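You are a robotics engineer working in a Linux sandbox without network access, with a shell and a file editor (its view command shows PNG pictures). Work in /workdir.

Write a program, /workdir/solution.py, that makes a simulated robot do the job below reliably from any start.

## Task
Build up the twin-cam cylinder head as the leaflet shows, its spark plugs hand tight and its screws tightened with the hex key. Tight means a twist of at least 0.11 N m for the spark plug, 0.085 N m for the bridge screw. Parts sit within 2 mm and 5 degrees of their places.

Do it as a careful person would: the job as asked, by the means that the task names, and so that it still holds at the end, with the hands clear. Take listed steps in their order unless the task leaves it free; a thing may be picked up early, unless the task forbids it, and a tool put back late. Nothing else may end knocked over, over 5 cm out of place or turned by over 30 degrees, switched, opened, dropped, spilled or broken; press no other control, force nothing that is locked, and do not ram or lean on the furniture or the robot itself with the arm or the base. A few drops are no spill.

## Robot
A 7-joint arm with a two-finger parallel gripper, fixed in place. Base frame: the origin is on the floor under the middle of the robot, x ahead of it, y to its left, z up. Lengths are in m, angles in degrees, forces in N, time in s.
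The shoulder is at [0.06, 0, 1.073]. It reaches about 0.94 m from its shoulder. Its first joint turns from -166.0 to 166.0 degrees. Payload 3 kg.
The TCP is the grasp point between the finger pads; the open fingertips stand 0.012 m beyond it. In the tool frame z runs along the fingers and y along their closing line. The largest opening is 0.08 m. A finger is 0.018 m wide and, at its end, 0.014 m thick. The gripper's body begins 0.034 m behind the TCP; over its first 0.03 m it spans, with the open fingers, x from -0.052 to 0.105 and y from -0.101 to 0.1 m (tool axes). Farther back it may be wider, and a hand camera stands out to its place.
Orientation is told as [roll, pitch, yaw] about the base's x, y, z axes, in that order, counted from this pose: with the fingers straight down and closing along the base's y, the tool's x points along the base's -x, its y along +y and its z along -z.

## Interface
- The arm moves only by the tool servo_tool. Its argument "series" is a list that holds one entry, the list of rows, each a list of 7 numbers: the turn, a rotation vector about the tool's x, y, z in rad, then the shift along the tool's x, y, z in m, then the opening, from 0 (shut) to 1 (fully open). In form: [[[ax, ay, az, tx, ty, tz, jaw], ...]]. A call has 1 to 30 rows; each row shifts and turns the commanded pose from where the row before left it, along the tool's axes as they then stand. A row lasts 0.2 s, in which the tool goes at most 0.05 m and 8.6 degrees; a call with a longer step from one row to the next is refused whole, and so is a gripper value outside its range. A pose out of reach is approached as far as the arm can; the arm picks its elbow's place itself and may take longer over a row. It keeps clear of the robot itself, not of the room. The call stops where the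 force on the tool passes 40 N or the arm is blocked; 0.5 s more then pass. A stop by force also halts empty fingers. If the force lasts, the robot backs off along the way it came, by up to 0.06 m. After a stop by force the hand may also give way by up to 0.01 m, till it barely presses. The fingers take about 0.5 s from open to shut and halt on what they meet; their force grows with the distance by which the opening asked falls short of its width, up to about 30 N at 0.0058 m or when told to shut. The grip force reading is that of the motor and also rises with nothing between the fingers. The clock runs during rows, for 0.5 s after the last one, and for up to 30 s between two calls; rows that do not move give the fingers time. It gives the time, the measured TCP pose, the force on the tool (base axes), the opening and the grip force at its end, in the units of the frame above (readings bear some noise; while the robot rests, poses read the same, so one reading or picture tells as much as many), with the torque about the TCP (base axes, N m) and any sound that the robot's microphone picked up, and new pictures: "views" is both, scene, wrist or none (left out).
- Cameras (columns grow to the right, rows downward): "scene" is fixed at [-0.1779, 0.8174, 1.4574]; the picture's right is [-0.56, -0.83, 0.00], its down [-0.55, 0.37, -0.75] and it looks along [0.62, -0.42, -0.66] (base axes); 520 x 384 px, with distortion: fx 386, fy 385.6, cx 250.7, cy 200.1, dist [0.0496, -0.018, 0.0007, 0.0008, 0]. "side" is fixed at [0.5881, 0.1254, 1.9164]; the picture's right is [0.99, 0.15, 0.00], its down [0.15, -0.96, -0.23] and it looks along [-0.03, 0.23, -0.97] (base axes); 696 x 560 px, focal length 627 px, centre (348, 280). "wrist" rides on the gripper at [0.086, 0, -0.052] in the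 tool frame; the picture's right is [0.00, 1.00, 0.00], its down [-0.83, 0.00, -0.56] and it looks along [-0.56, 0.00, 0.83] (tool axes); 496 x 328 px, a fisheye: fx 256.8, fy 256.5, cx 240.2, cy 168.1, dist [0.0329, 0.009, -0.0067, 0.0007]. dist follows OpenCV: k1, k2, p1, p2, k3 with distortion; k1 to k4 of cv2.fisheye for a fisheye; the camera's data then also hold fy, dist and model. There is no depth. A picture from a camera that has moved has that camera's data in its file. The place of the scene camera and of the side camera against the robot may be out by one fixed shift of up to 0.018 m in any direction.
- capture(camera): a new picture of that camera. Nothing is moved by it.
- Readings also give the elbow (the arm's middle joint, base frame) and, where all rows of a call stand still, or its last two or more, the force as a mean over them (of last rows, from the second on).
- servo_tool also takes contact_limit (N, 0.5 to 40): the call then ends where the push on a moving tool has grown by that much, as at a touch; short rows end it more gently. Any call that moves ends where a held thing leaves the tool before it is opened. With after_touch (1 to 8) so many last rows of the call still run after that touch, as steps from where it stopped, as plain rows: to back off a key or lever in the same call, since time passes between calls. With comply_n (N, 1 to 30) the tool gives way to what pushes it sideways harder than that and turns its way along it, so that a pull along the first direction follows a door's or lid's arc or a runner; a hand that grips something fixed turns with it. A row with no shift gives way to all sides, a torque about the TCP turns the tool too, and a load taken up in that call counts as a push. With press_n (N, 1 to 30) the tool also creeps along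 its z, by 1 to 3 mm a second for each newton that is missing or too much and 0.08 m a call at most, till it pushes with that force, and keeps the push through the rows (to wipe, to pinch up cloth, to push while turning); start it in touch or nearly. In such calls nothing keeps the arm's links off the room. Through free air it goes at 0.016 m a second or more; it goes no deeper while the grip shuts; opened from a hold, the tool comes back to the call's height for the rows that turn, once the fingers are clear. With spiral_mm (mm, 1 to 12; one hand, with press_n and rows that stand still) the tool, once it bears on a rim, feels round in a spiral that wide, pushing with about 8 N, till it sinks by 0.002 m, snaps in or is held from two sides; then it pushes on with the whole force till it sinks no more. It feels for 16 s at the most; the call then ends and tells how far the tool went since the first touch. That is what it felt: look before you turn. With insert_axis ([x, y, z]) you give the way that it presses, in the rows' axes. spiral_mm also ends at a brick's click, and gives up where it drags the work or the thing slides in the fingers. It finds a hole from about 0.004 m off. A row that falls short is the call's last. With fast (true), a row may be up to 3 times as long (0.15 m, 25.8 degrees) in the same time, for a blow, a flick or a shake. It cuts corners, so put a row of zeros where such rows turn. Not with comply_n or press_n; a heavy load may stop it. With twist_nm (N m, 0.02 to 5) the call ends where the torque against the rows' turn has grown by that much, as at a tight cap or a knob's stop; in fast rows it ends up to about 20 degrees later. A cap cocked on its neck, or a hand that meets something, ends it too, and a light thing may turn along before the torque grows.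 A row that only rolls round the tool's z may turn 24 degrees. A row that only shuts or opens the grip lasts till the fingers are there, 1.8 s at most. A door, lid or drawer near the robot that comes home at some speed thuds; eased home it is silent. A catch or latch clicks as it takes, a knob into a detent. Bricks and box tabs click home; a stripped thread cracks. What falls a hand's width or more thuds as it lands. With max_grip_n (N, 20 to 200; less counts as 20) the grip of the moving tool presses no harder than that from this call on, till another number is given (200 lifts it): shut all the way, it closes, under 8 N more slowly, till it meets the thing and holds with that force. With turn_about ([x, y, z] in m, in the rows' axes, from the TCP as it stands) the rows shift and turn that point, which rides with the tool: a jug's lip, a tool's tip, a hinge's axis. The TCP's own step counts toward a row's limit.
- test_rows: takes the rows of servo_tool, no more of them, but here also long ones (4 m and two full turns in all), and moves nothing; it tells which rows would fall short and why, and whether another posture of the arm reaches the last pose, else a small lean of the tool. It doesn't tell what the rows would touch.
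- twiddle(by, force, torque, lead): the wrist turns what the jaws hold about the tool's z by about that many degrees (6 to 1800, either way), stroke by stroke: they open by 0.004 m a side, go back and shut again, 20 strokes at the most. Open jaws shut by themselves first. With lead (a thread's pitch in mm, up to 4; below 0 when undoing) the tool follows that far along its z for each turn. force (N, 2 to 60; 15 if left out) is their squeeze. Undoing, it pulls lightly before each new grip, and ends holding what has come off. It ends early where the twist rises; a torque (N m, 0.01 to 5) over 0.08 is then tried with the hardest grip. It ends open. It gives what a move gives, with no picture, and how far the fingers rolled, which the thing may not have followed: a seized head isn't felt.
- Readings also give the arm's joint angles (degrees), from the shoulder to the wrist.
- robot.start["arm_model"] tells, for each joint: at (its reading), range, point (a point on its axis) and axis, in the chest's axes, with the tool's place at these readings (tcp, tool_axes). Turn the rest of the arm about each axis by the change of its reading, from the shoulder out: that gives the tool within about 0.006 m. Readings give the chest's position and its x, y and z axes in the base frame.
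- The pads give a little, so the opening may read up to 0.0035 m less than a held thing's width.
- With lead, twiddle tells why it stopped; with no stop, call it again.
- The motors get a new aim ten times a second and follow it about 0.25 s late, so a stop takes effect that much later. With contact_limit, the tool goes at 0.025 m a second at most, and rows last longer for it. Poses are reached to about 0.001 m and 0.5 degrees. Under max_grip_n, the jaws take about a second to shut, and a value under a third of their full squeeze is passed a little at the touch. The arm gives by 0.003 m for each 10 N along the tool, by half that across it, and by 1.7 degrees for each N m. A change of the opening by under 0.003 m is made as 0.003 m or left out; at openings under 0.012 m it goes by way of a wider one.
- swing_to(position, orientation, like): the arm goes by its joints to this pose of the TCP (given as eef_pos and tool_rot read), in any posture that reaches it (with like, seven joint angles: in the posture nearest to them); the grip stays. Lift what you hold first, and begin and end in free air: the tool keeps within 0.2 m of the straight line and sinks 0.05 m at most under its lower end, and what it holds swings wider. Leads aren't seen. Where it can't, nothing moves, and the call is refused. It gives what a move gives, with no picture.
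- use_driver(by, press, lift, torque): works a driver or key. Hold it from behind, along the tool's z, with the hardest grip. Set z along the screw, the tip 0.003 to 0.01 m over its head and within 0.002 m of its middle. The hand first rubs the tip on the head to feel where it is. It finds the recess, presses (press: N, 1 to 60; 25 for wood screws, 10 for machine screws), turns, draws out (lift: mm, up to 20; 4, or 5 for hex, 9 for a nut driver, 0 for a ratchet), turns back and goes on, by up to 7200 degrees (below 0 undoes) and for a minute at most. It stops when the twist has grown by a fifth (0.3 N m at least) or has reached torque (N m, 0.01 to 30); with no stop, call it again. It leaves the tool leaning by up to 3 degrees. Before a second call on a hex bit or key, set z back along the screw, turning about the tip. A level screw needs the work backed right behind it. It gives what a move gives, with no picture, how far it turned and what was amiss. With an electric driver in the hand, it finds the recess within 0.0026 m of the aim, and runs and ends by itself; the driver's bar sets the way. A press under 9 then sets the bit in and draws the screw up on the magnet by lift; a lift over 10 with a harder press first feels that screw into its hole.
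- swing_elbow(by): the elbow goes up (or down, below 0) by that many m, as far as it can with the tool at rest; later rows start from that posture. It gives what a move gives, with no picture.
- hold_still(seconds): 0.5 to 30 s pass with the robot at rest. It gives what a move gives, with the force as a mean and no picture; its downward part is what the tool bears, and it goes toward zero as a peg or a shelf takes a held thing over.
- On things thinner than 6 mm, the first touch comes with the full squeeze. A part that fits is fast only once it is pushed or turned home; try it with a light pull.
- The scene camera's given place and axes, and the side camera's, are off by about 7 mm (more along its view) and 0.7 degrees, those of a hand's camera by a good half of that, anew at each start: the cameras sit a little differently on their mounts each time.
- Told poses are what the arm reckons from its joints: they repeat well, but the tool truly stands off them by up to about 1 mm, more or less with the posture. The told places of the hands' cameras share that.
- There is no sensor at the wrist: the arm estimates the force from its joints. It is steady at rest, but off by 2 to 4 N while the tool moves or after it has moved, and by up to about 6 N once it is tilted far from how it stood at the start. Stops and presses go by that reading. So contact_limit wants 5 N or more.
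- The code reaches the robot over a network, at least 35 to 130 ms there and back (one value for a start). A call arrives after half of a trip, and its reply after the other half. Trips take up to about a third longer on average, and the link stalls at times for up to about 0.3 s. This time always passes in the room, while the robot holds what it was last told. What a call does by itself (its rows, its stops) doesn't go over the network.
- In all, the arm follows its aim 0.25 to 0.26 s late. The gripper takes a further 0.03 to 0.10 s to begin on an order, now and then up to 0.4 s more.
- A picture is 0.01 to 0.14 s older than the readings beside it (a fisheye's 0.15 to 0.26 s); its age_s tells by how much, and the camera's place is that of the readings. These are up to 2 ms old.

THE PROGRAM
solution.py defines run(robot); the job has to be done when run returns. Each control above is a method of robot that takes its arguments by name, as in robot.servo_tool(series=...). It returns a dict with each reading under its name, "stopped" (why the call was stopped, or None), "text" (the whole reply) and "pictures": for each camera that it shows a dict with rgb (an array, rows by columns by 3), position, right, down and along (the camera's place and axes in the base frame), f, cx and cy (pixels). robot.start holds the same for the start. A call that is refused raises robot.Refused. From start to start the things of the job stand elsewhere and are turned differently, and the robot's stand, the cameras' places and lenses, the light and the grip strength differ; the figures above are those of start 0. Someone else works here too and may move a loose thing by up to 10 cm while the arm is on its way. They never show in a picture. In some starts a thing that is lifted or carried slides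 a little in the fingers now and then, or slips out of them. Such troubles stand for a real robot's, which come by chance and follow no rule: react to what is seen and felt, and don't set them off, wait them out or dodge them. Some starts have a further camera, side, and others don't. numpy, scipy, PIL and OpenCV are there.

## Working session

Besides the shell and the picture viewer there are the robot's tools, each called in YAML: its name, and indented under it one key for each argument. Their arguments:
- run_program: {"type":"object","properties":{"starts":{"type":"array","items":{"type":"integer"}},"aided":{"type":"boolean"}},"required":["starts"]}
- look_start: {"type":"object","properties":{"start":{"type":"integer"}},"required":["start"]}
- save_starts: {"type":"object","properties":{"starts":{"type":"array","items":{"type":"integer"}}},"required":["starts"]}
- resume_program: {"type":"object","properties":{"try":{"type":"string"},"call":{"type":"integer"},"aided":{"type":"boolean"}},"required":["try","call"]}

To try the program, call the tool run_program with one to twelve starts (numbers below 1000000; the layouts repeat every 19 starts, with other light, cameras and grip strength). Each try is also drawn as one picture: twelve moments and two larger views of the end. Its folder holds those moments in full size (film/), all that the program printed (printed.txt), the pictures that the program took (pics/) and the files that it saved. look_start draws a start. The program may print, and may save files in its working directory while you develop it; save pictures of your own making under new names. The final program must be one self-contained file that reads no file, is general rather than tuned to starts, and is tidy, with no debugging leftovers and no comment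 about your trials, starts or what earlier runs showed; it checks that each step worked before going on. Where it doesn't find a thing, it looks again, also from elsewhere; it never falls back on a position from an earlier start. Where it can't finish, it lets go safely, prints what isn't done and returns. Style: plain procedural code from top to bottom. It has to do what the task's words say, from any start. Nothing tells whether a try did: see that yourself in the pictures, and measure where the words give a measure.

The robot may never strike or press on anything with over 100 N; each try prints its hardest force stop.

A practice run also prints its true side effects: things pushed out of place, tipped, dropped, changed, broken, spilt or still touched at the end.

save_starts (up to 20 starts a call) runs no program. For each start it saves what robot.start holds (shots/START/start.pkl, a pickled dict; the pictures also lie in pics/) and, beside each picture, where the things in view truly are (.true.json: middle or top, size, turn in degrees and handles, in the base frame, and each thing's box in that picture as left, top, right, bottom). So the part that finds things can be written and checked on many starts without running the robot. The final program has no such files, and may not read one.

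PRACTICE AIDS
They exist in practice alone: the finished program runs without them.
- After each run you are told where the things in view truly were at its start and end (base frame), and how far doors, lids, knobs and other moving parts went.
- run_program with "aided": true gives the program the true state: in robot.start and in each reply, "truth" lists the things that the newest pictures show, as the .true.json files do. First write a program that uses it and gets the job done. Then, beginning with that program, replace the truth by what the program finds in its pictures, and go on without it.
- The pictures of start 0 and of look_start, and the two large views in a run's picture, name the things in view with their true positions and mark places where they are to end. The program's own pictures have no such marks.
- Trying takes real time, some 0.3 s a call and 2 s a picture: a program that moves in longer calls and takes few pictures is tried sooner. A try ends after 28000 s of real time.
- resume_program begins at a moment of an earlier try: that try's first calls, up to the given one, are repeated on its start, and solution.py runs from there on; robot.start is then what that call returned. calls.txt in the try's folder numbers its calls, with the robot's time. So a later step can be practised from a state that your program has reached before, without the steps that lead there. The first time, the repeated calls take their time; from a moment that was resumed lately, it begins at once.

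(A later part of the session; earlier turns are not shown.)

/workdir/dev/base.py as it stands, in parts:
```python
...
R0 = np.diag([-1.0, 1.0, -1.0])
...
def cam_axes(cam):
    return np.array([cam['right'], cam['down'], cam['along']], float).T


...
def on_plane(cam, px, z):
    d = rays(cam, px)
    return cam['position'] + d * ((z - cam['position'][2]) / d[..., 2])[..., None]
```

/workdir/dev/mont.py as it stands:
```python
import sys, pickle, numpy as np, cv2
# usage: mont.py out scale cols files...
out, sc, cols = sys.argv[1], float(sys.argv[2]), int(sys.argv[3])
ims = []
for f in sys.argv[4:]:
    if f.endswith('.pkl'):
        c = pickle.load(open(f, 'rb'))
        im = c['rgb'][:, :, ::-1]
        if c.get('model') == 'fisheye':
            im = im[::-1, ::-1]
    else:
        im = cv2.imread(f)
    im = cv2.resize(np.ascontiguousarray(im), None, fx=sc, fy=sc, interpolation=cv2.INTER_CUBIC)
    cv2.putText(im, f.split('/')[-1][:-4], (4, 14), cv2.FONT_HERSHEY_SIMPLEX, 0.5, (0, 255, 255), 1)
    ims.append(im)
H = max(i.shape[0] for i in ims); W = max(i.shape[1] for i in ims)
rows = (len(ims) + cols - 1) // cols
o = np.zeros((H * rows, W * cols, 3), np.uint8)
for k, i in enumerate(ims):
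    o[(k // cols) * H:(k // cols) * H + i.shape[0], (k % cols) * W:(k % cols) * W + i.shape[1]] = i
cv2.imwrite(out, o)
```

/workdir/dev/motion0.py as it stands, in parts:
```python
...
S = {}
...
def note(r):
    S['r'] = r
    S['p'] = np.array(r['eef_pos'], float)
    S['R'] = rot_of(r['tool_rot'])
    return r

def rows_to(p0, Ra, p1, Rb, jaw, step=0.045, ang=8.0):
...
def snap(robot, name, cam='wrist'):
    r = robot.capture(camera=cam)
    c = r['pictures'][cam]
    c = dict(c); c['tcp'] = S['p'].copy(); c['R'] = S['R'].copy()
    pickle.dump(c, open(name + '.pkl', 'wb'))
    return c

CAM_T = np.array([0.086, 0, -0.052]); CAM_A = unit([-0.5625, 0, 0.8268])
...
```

View /tmp/a.png

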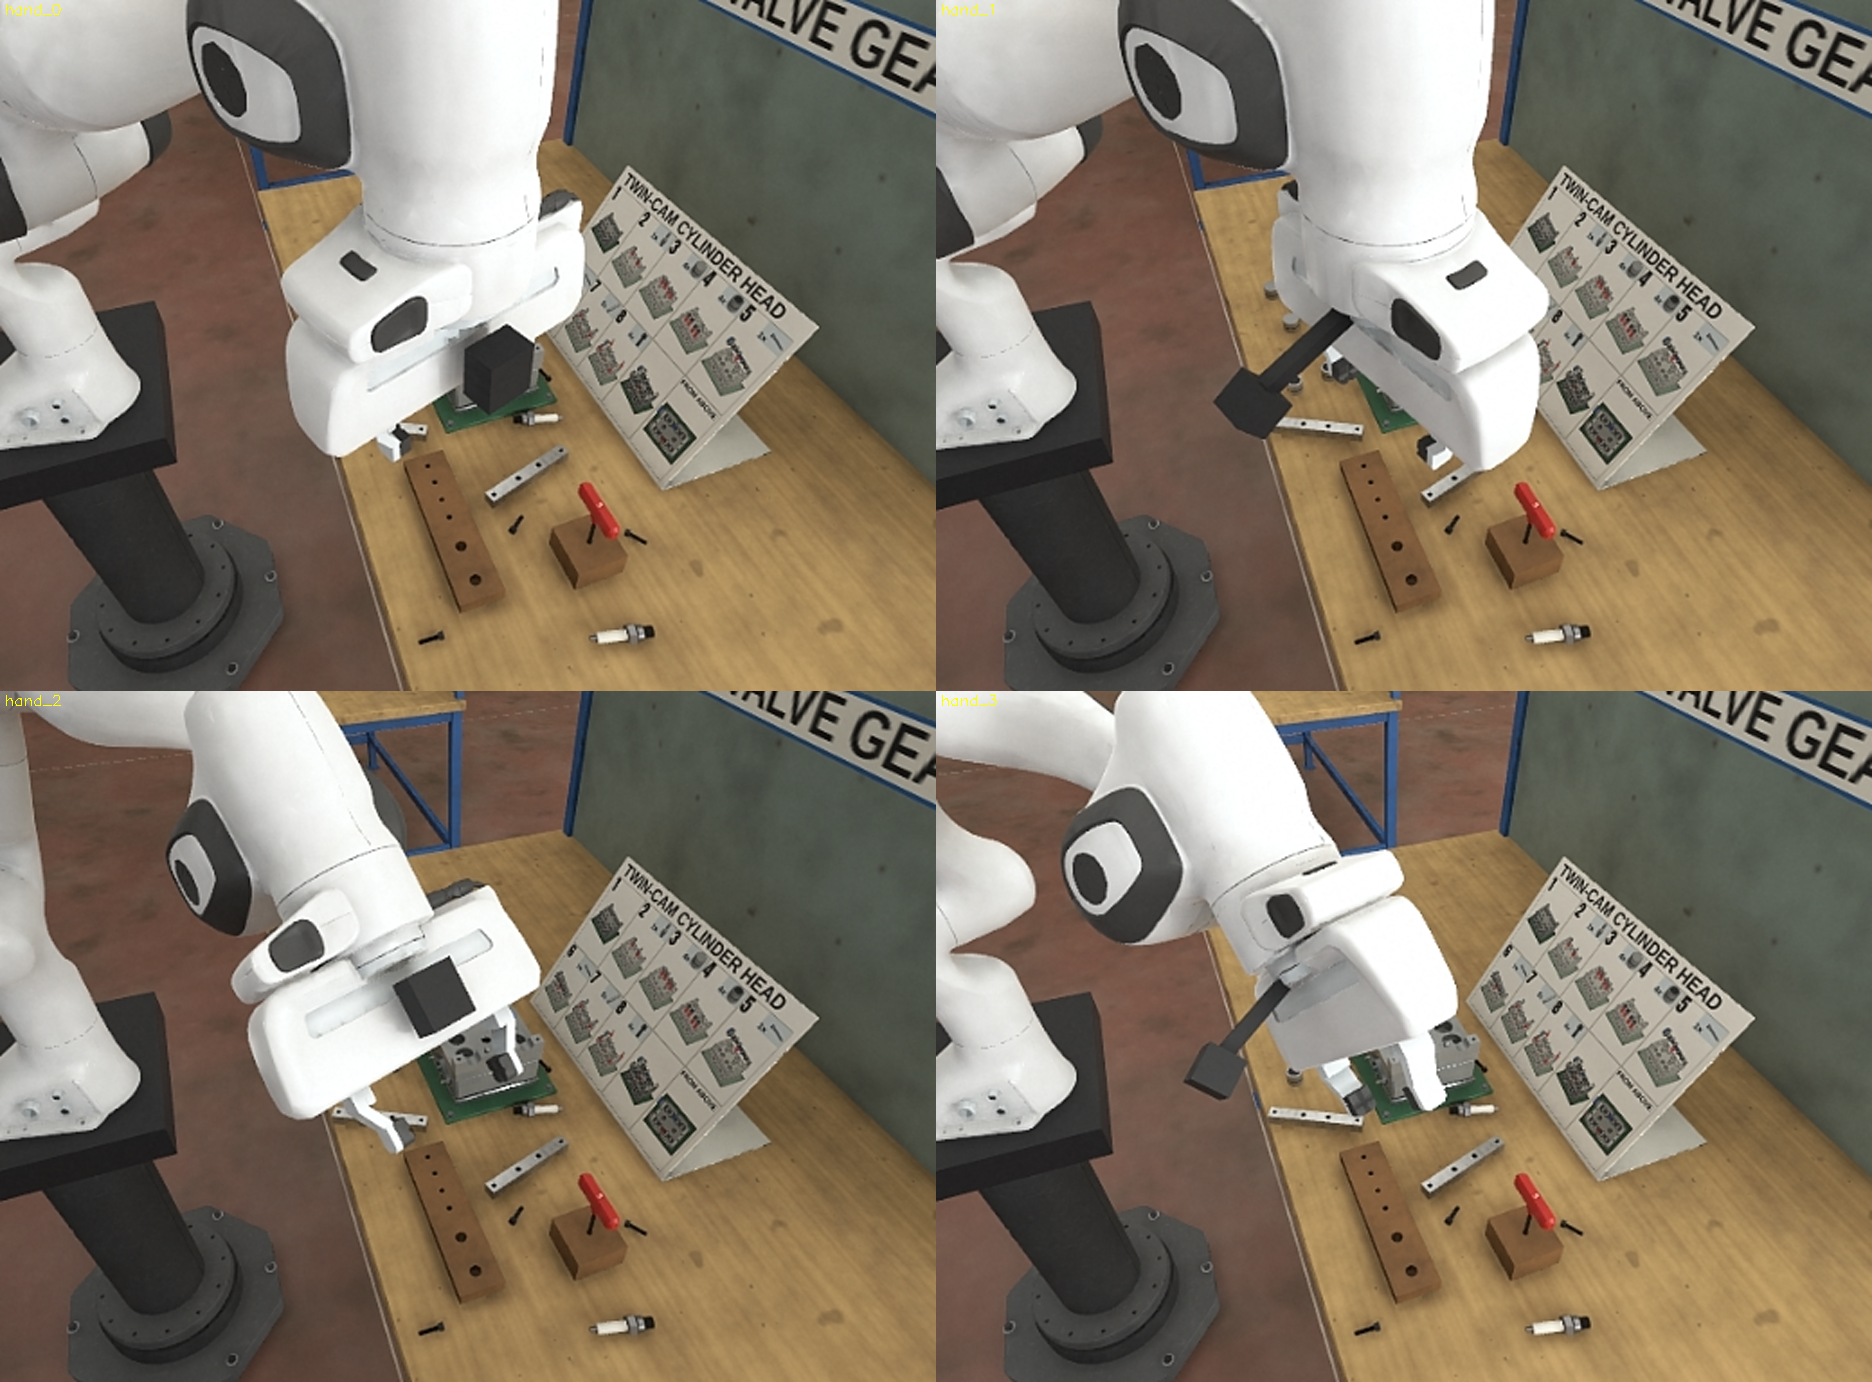

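```bash
cd /workdir/dev && python3 mont.py /tmp/a.png 0.75 5 $(for i in $(seq 0 18); do echo ../shots/$i/pics/000_scene.png; done); python3 -c "
import json
for i in range(19):
    T=json.load(open(f'../shots/{i}/pics/000_side.true.json'))['things']+json.load(open(f'../shots/{i}/pics/000_scene.true.json'))['things']
    s=set((t['name'][:5],t['centre'][2],t['tilt'],t['yaw']) for t in T if ('cam' in t['name'] and t['centre'][2]<0.77) or (t['name']=='spark plug' and t['tilt']!=90) or (t['name']=='bridge screw' and t['tilt']!=84))
    print(i,s)
"
```

```text
0 set()
1 set()
2 set()
3 {('inlet', 0.759, 24, 88.0)}
4 {('spark', 0.75, 99, -54.0), ('inlet', 0.759, 81, -136.0)}
5 set()
6 {('inlet', 0.759, 81, 138.0), ('exhau', 0.758, 10, -48.0)}
7 set()
8 {('inlet', 0.759, 149, 152.0), ('bridg', 0.749, 107, 71.0)}
9 {('inlet', 0.759, 91, -4.0)}
10 set()
11 set()
12 {('spark', 0.752, 84, -83.0)}
13 {('bridg', 0.748, 106, 69.0)}
14 set()
15 {('exhau', 0.758, 10, -94.0)}
16 {('bridg', 0.748, 101, -10.0)}
17 set()
18 {('exhau', 0.758, 10, -80.0)}
```

View /tmp/a.png

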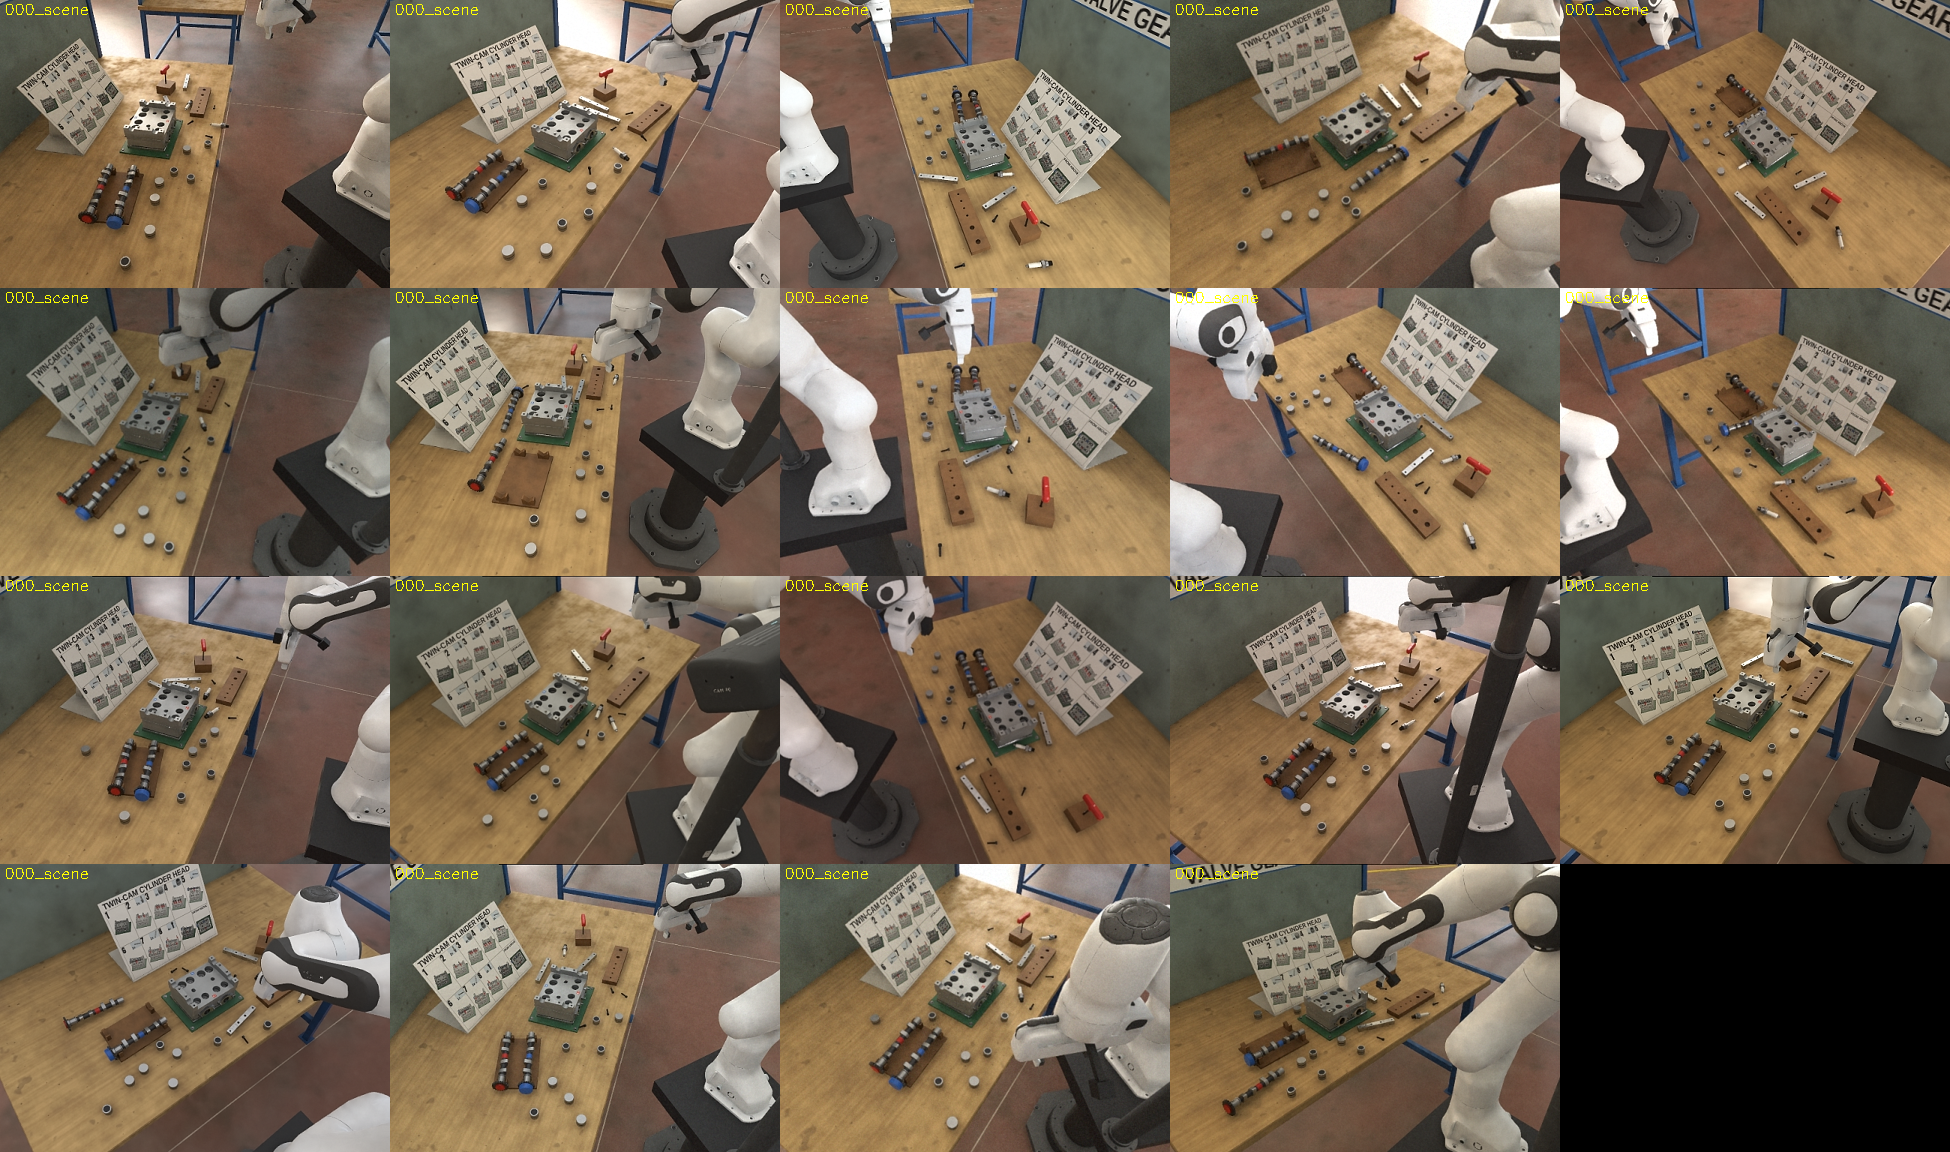

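```bash
cd /workdir/dev && cat > truth.py <<'EOF'
import json
def truth(i):
    T={}
    for c in ['scene','wrist','side']:
        for t in json.load(open(f'/workdir/shots/{i%19}/pics/000_{c}.true.json'))['things']:
            T[(t['name'],tuple(t['centre']))]=t
    return list(T.values())
EOF
python3 -c "
from base import *
from truth import truth
import pickle, math
for i in range(19):
    s=pickle.load(open(f'../shots/{i}/start.pkl','rb'))
    c=s['pictures']['scene']; im=c['rgb'].astype(float)
    r,g,b=im[...,0],im[...,1],im[...,2]
    m=(g>1.25*r)&(g>1.1*b)&(g>25)
    px=np.argwhere(m)[:,::-1]; P=on_plane(c,px,0.745)[:,:2]
    med=np.median(P,0); P=P[np.linalg.norm(P-med,axis=1)<0.25]
    rect=cv2.minAreaRect(P.astype(np.float32))
    h=np.array(rect[0])
    out=[]
    for t in truth(i):
        x,y=t['centre'][0]-0.06,t['centre'][1]; rr=math.hypot(x,y); az=math.degrees(math.atan2(y,x))
        if rr>0.785:
            ax=t['yaw']+(0 if 'cam' in t['name'] else 90)
            out.append(f\"{t['name'].replace('bridge screw','screw').replace('bearing ','')} {rr:.3f}\"+('' if 'tap' in t['name'] else f' rel{(ax-az+90)%180-90:.0f}'))
    print(i,len(P),np.round(h,3),np.round(rect[1],2),'r',round(math.hypot(h[0]-0.06,h[1]),3),out)
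"
```

```text
0 574 [0.563 0.442] [0.12 0.22] r 0.67 ['exhaust camshaft 0.819 rel79', 'bridge 0.869 rel-46', 'screw 0.867 rel-7']
1 966 [0.617 0.411] [0.18 0.2 ] r 0.693 ['exhaust camshaft 0.816 rel81', 'bridge 0.797 rel20', 'spark plug 0.848 rel-32']
2 827 [ 0.655 -0.157] [0.23 0.19] r 0.615 ['spark plug 0.868 rel34']
3 943 [0.649 0.016] [0.21 0.18] r 0.589 []
4 591 [0.598 0.119] [0.15 0.27] r 0.551 ['spark plug 0.862 rel-70']
5 1031 [0.469 0.531] [0.19 0.23] r 0.67 ['exhaust camshaft 0.844 rel54', 'spark plug 0.804 rel-70']
6 797 [0.411 0.471] [0.19 0.24] r 0.588 []
7 812 [0.47  0.205] [0.23 0.19] r 0.458 ['small tappet 0.792']
8 969 [0.465 0.521] [0.18 0.23] r 0.66 ['exhaust camshaft 0.858 rel61', 'bridge 0.819 rel-86']
9 887 [ 0.702 -0.122] [0.18 0.23] r 0.654 ['large tappet 0.873', 'small tappet 0.818', 'screw 0.792 rel2']
10 959 [ 0.722 -0.109] [0.22 0.19] r 0.671 ['large tappet 0.862', 'bridge 0.797 rel4', 'screw 0.795 rel15']
11 891 [0.532 0.41 ] [0.18 0.21] r 0.625 ['bridge 0.797 rel0']
12 739 [0.527 0.331] [0.15 0.27] r 0.572 []
13 691 [0.451 0.347] [0.16 0.2 ] r 0.523 []
14 860 [0.561 0.298] [0.18 0.21] r 0.583 ['large tappet 0.792', 'small tappet 0.854', 'exhaust camshaft 0.829 rel47']
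15 1090 [ 0.664 -0.15 ] [0.23 0.18] r 0.622 ['exhaust camshaft 0.795 rel72']
16 920 [0.645 0.333] [0.19 0.23] r 0.673 ['bridge 0.814 rel-67', 'spark plug 0.843 rel-44']
17 904 [0.4   0.472] [0.19 0.22] r 0.582 ['large tappet 0.846']
18 819 [ 0.71  -0.108] [0.23 0.18] r 0.659 ['large tappet 0.869']
```

```bash
cd /workdir/dev && cat > e3.py <<'EOF'

def rz(a):
    return Rot.from_euler('z', a, degrees=True).as_matrix()

def az_of(p):
    return np.degrees(np.arctan2(p[1], p[0] - 0.06))

def go(robot, p, R, jaw=1.0):
    rows = rows_to(S['p'], S['R'], np.array(p, float), R, jaw)
    rows += [[0, 0, 0, 0, 0, 0, jaw]] * 4
    for i in range(0, len(rows), 30):
        r = note(robot.servo_tool(series=[rows[i:i + 30]]))
    e = np.linalg.norm(S['p'] - p)
    if e > 0.004: print('short', round(e, 3), np.round(p, 3))
    return r

def pose(az, spin, pitch=0):
    return rz(az) @ Rot.from_euler('y', pitch, degrees=True).as_matrix() @ rz(spin) @ R0

def view(robot, name, target, dist, R):
    p = np.array(target) - R @ (CAM_T + dist * CAM_A)
    go(robot, p, R)
    c = snap(robot, name)
    c['joints'] = S['r']['joint angles']
    pickle.dump(c, open(name + '.pkl', 'wb'))

def run(robot):
    note(robot.start)
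    c = robot.start['pictures']['scene']; im = c['rgb'].astype(float)
    r, g, b = im[..., 0], im[..., 1], im[..., 2]
    m = (g > 1.25 * r) & (g > 1.1 * b) & (g > 25)
    P = on_plane(c, np.argwhere(m)[:, ::-1], 0.745)[:, :2]
    med = np.median(P, 0); P = P[np.linalg.norm(P - med, axis=1) < 0.25]
    h = np.array([*cv2.minEnclosingCircle(P.astype(np.float32))[0], 0.82])
    az = az_of(h)
    print(h, az)
    go(robot, [*S['p'][:2], 1.1], S['R'])
    view(robot, 'h_over', h, 0.32, pose(az, 0, 10))
    p0 = h + [0, 0, 0.10]
    for k, sp in enumerate([-100, -30, 45, 120, 195]):
        go(robot, p0, pose(az, sp)); snap(robot, f'h_spin{k}')
    go(robot, p0, pose(az, 90))
    view(robot, 'h_t0', h, 0.2, pose(az, 0, 25))
    view(robot, 'h_t1', h, 0.2, pose(az, 0, -25))
    view(robot, 'h_t2', h + rz(az) @ [0, 0.08, 0], 0.22, pose(az, 0, 0))
    view(robot, 'h_t3', h + rz(az) @ [0, -0.08, 0], 0.22, pose(az, 0, 0))
    go(robot, h + [0, 0, 0.2], pose(az, 0))
    for k, (rr, da) in enumerate([(0.5, 45), (0.5, 15), (0.5, -15), (0.5, -45)]):
        p = np.array([0.06, 0, 1.02]) + rz(az + da) @ [rr, 0, 0]
        go(robot, p, pose(az + da, 0, 20)); snap(robot, f's_near{k}')
    for k, (rr, da) in enumerate([(0.74, -45), (0.74, -22), (0.7, 0), (0.74, 22), (0.74, 45)]):
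        p = np.array([0.06, 0, 1.04]) + rz(az + da) @ [rr, 0, 0]
        go(robot, p, pose(az + da, 0, 15)); snap(robot, f's_far{k}')
EOF
cat base.py motion0.py e3.py > ../solution.py
```

```text
(no output)
```

run_program:
  starts: [2,0,4,8]

```text
start 2: the program ran to its end; ended at 65 s after 41 calls; force stops 0; side effects: none; picture: runs/005_start2/film.png
truly, at the start (base frame, m): large tappet middle [0.574, 0.169, 0.752], turned -38.0 degrees; large tappet middle [0.496, 0.015, 0.752], turned 67.0 degrees; large tappet middle [0.548, 0.299, 0.752], turned 24.0 degrees; large tappet middle [0.485, 0.118, 0.752], turned 28.0 degrees; small tappet middle [0.718, 0.321, 0.752], turned -123.0 degrees; small tappet middle [0.463, -0.135, 0.752], turned -45.0 degrees; small tappet middle [0.55, 0.041, 0.752], turned 28.0 degrees; small tappet middle [0.524, -0.124, 0.752], turned 35.0 degrees; inlet camshaft middle [0.677, 0.13, 0.776], turned -102.0 degrees; exhaust camshaft middle [0.754, 0.108, 0.776], turned -102.0 degrees; bearing bridge middle [0.471, -0.232, 0.749], turned 63.0 degrees; bearing bridge middle [0.647, -0.388, 0.749], turned -73.0 degrees; spark plug middle [0.654, -0.633, 0.75], turned -103.0 degrees; spark plug middle [0.706, -0.297, 0.75], turned -107.0 degrees; bridge screw middle [0.601, -0.452, 0.744], turned 108.0 degrees; bridge screw middle [0.442, -0.559, 0.744], turned 105.0 degrees
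truly, at the end (base frame, m): large tappet middle [0.574, 0.169, 0.752], turned -38.0 degrees; large tappet middle [0.496, 0.015, 0.752], turned 67.0 degrees; large tappet middle [0.548, 0.299, 0.752], turned 24.0 degrees; large tappet middle [0.485, 0.118, 0.752], turned 28.0 degrees; small tappet middle [0.718, 0.321, 0.752], turned -123.0 degrees; small tappet middle [0.463, -0.135, 0.752], turned -45.0 degrees; small tappet middle [0.55, 0.041, 0.752], turned 28.0 degrees; small tappet middle [0.524, -0.124, 0.752], turned 35.0 degrees; inlet camshaft middle [0.677, 0.13, 0.776], turned -102.0 degrees; exhaust camshaft middle [0.754, 0.108, 0.776], turned -102.0 degrees; bearing bridge middle [0.471, -0.232, 0.749], turned 63.0 degrees; bearing bridge middle [0.647, -0.388, 0.749], turned -73.0 degrees; spark plug middle [0.654, -0.633, 0.75], turned -103.0 degrees; spark plug middle [0.706, -0.297, 0.75], turned -107.0 degrees; bridge screw middle [0.601, -0.452, 0.744], turned 108.0 degrees; bridge screw middle [0.442, -0.559, 0.744], turned 105.0 degrees
[ 0.65312648 -0.15753897  0.82      ] -14.874756619215965
short 0.015 [ 0.431 -0.64   1.04 ]
short 0.063 [ 0.652 -0.444  1.04 ]
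short 0.041 [0.794 0.092 1.04 ]
short 0.051 [0.7   0.371 1.04 ]

start 0: the program ran to its end; ended at 65 s after 41 calls; force stops 0; side effects: none; picture: runs/005_start0/film.png
truly, at the start (base frame, m): large tappet middle [0.404, 0.539, 0.752], turned -155.0 degrees; large tappet middle [0.351, 0.584, 0.752], turned -72.0 degrees; large tappet middle [0.489, 0.376, 0.752], turned 19.0 degrees; large tappet middle [0.26, 0.649, 0.752], turned 178.0 degrees; small tappet middle [0.361, 0.445, 0.752], turned -87.0 degrees; small tappet middle [0.471, 0.293, 0.752], turned -98.0 degrees; small tappet middle [0.419, 0.474, 0.752], turned 132.0 degrees; small tappet middle [0.214, 0.744, 0.752], turned -170.0 degrees; inlet camshaft middle [0.407, 0.655, 0.776], turned -40.0 degrees; exhaust camshaft middle [0.462, 0.713, 0.776], turned -40.0 degrees; bearing bridge middle [0.791, 0.272, 0.749], turned 74.0 degrees; bearing bridge middle [0.925, 0.088, 0.749], turned -130.0 degrees; spark plug middle [0.543, 0.181, 0.75], turned 136.0 degrees; spark plug middle [0.739, 0.202, 0.75], turned -145.0 degrees; bridge screw middle [0.803, 0.447, 0.744], turned 114.0 degrees; bridge screw middle [0.672, 0.107, 0.744], turned 27.0 degrees
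truly, at the end (base frame, m): large tappet middle [0.404, 0.539, 0.752], turned -155.0 degrees; large tappet middle [0.351, 0.584, 0.752], turned -72.0 degrees; large tappet middle [0.489, 0.376, 0.752], turned 19.0 degrees; large tappet middle [0.26, 0.649, 0.752], turned 178.0 degrees; small tappet middle [0.361, 0.445, 0.752], turned -87.0 degrees; small tappet middle [0.471, 0.293, 0.752], turned -98.0 degrees; small tappet middle [0.419, 0.474, 0.752], turned 132.0 degrees; small tappet middle [0.214, 0.744, 0.752], turned -170.0 degrees; inlet camshaft middle [0.407, 0.655, 0.776], turned -40.0 degrees; exhaust camshaft middle [0.462, 0.713, 0.776], turned -40.0 degrees; bearing bridge middle [0.791, 0.272, 0.749], turned 74.0 degrees; bearing bridge middle [0.925, 0.088, 0.749], turned -130.0 degrees; spark plug middle [0.543, 0.181, 0.75], turned 136.0 degrees; spark plug middle [0.739, 0.202, 0.75], turned -145.0 degrees; bridge screw middle [0.803, 0.447, 0.744], turned 114.0 degrees; bridge screw middle [0.672, 0.107, 0.744], turned 27.0 degrees
[0.61145103 0.44339579 0.82      ] 38.80112213196316
short 0.006 [0.63  0.458 0.934]
short 0.016 [ 0.796 -0.08   1.04 ]
short 0.054 [0.768 0.214 1.04 ]
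short 0.04 [0.421 0.646 1.04 ]
short 0.051 [0.14  0.736 1.04 ]

start 4: the program ran to its end; ended at 66 s after 41 calls; force stops 0; side effects: none; picture: runs/005_start4/film.png
truly, at the start (base frame, m): large tappet middle [0.247, 0.514, 0.752], turned 118.0 degrees; large tappet middle [0.357, 0.166, 0.752], turned 91.0 degrees; large tappet middle [0.298, 0.244, 0.752], turned 130.0 degrees; large tappet middle [0.447, 0.033, 0.752], turned -43.0 degrees; small tappet middle [0.257, 0.335, 0.752], turned -64.0 degrees; small tappet middle [0.445, 0.281, 0.752], turned 146.0 degrees; small tappet middle [0.343, 0.373, 0.752], turned 21.0 degrees; small tappet middle [0.348, 0.268, 0.752], turned -93.0 degrees; inlet camshaft middle [0.509, 0.291, 0.759], turned -136.0 degrees; exhaust camshaft middle [0.473, 0.485, 0.776], turned -44.0 degrees; bearing bridge middle [0.579, -0.093, 0.749], turned -125.0 degrees; bearing bridge middle [0.804, 0.039, 0.749], turned -57.0 degrees; spark plug middle [0.905, -0.17, 0.75], turned 9.0 degrees; spark plug middle [0.538, 0.081, 0.75], turned -54.0 degrees; bridge screw middle [0.736, 0.265, 0.744], turned 17.0 degrees; bridge screw middle [0.76, 0.074, 0.744], turned -25.0 degrees
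truly, at the end (base frame, m): large tappet middle [0.247, 0.514, 0.752], turned 118.0 degrees; large tappet middle [0.357, 0.166, 0.752], turned 91.0 degrees; large tappet middle [0.298, 0.244, 0.752], turned 130.0 degrees; large tappet middle [0.447, 0.033, 0.752], turned -43.0 degrees; small tappet middle [0.257, 0.335, 0.752], turned -64.0 degrees; small tappet middle [0.445, 0.281, 0.752], turned 146.0 degrees; small tappet middle [0.343, 0.373, 0.752], turned 21.0 degrees; small tappet middle [0.348, 0.268, 0.752], turned -93.0 degrees; inlet camshaft middle [0.509, 0.291, 0.759], turned -136.0 degrees; exhaust camshaft middle [0.473, 0.485, 0.776], turned -44.0 degrees; bearing bridge middle [0.579, -0.093, 0.749], turned -125.0 degrees; bearing bridge middle [0.804, 0.039, 0.749], turned -57.0 degrees; spark plug middle [0.905, -0.17, 0.75], turned 9.0 degrees; spark plug middle [0.538, 0.081, 0.75], turned -54.0 degrees; bridge screw middle [0.736, 0.265, 0.744], turned 17.0 degrees; bridge screw middle [0.76, 0.074, 0.744], turned -25.0 degrees
[0.60435224 0.17472315 0.82      ] 17.79530197465099
short 0.016 [ 0.718 -0.338  1.04 ]
short 0.063 [ 0.798 -0.054  1.04 ]
short 0.04 [0.629 0.474 1.04 ]
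short 0.052 [0.398 0.658 1.04 ]

start 8: the program ran to its end; ended at 67 s after 41 calls; force stops 0; side effects: none; picture: runs/005_start8/film.png
truly, at the start (base frame, m): large tappet middle [0.178, 0.667, 0.752], turned 35.0 degrees; large tappet middle [0.231, 0.63, 0.752], turned 92.0 degrees; large tappet middle [0.1, 0.568, 0.752], turned 7.0 degrees; large tappet middle [0.001, 0.736, 0.752], turned -62.0 degrees; small tappet middle [0.089, 0.642, 0.752], turned -172.0 degrees; small tappet middle [0.181, 0.765, 0.752], turned -34.0 degrees; small tappet middle [0.038, 0.612, 0.752], turned 150.0 degrees; small tappet middle [0.151, 0.61, 0.752], turned -106.0 degrees; inlet camshaft middle [0.319, 0.398, 0.759], turned 152.0 degrees; exhaust camshaft middle [0.352, 0.807, 0.776], turned -49.0 degrees; bearing bridge middle [0.592, 0.396, 0.749], turned 141.0 degrees; bearing bridge middle [0.655, 0.563, 0.749], turned 47.0 degrees; spark plug middle [0.741, 0.166, 0.75], turned -162.0 degrees; spark plug middle [0.699, 0.423, 0.75], turned -61.0 degrees; bridge screw middle [0.596, 0.551, 0.749], turned 71.0 degrees; bridge screw middle [0.479, 0.33, 0.744], turned -78.0 degrees
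truly, at the end (base frame, m): large tappet middle [0.178, 0.667, 0.752], turned 35.0 degrees; large tappet middle [0.231, 0.63, 0.752], turned 92.0 degrees; large tappet middle [0.1, 0.568, 0.752], turned 7.0 degrees; large tappet middle [0.001, 0.736, 0.752], turned -62.0 degrees; small tappet middle [0.089, 0.642, 0.752], turned -172.0 degrees; small tappet middle [0.181, 0.765, 0.752], turned -34.0 degrees; small tappet middle [0.038, 0.612, 0.752], turned 150.0 degrees; small tappet middle [0.151, 0.61, 0.752], turned -106.0 degrees; inlet camshaft middle [0.319, 0.398, 0.759], turned 152.0 degrees; exhaust camshaft middle [0.352, 0.807, 0.776], turned -49.0 degrees; bearing bridge middle [0.592, 0.396, 0.749], turned 141.0 degrees; bearing bridge middle [0.655, 0.563, 0.749], turned 47.0 degrees; spark plug middle [0.741, 0.166, 0.75], turned -162.0 degrees; spark plug middle [0.699, 0.423, 0.75], turned -61.0 degrees; bridge screw middle [0.596, 0.551, 0.749], turned 71.0 degrees; bridge screw middle [0.479, 0.33, 0.744], turned -78.0 degrees
[0.46525246 0.51445228 0.82      ] 51.77123123739972
short 0.015 [0.795 0.087 1.04 ]
short 0.054 [0.702 0.367 1.04 ]
short 0.04 [0.267 0.711 1.04 ]
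short 0.052 [-0.027  0.735  1.04 ]
```

```bash
cd /workdir/dev && R=../runs/005_start4; python3 mont.py /tmp/a.png 1 4 $R/h_over.pkl $R/h_spin0.pkl $R/h_spin3.pkl $R/h_t0.pkl $R/s_near?.pkl $R/s_far[0-3].pkl; python3 -c "
from tri import *
import glob
for s in (2,0,4,8):
  o=[]
  for f in sorted(glob.glob(f'../runs/005_start{s}/*.pkl')):
    c=pickle.load(open(f,'rb'))
    t=c['R'].T@(c['position']-c['tcp']); A=c['R'].T@cam_axes(c)
    o.append([*t*1000,*Rot.from_matrix(A).as_euler('zyx',degrees=True)])
  print(s,np.round(np.median(o,0),2),np.round(np.std(o,0),2))
"
```

```text
2 [ 8.621e+01 -2.900e-01 -5.155e+01  9.000e+01 -3.420e+01  2.000e-02] [0.23 0.28 0.17 0.04 0.04 0.05]
0 [ 8.599e+01 -1.000e-01 -5.155e+01  9.005e+01 -3.419e+01  3.000e-02] [0.29 0.31 0.22 0.03 0.05 0.04]
4 [ 8.642e+01 -3.800e-01 -5.150e+01  9.007e+01 -3.430e+01  1.000e-02] [0.24 0.25 0.22 0.04 0.07 0.07]
8 [ 8.655e+01  2.600e-01 -5.160e+01  8.994e+01 -3.420e+01 -4.000e-02] [0.23 0.3  0.17 0.03 0.04 0.04]
```

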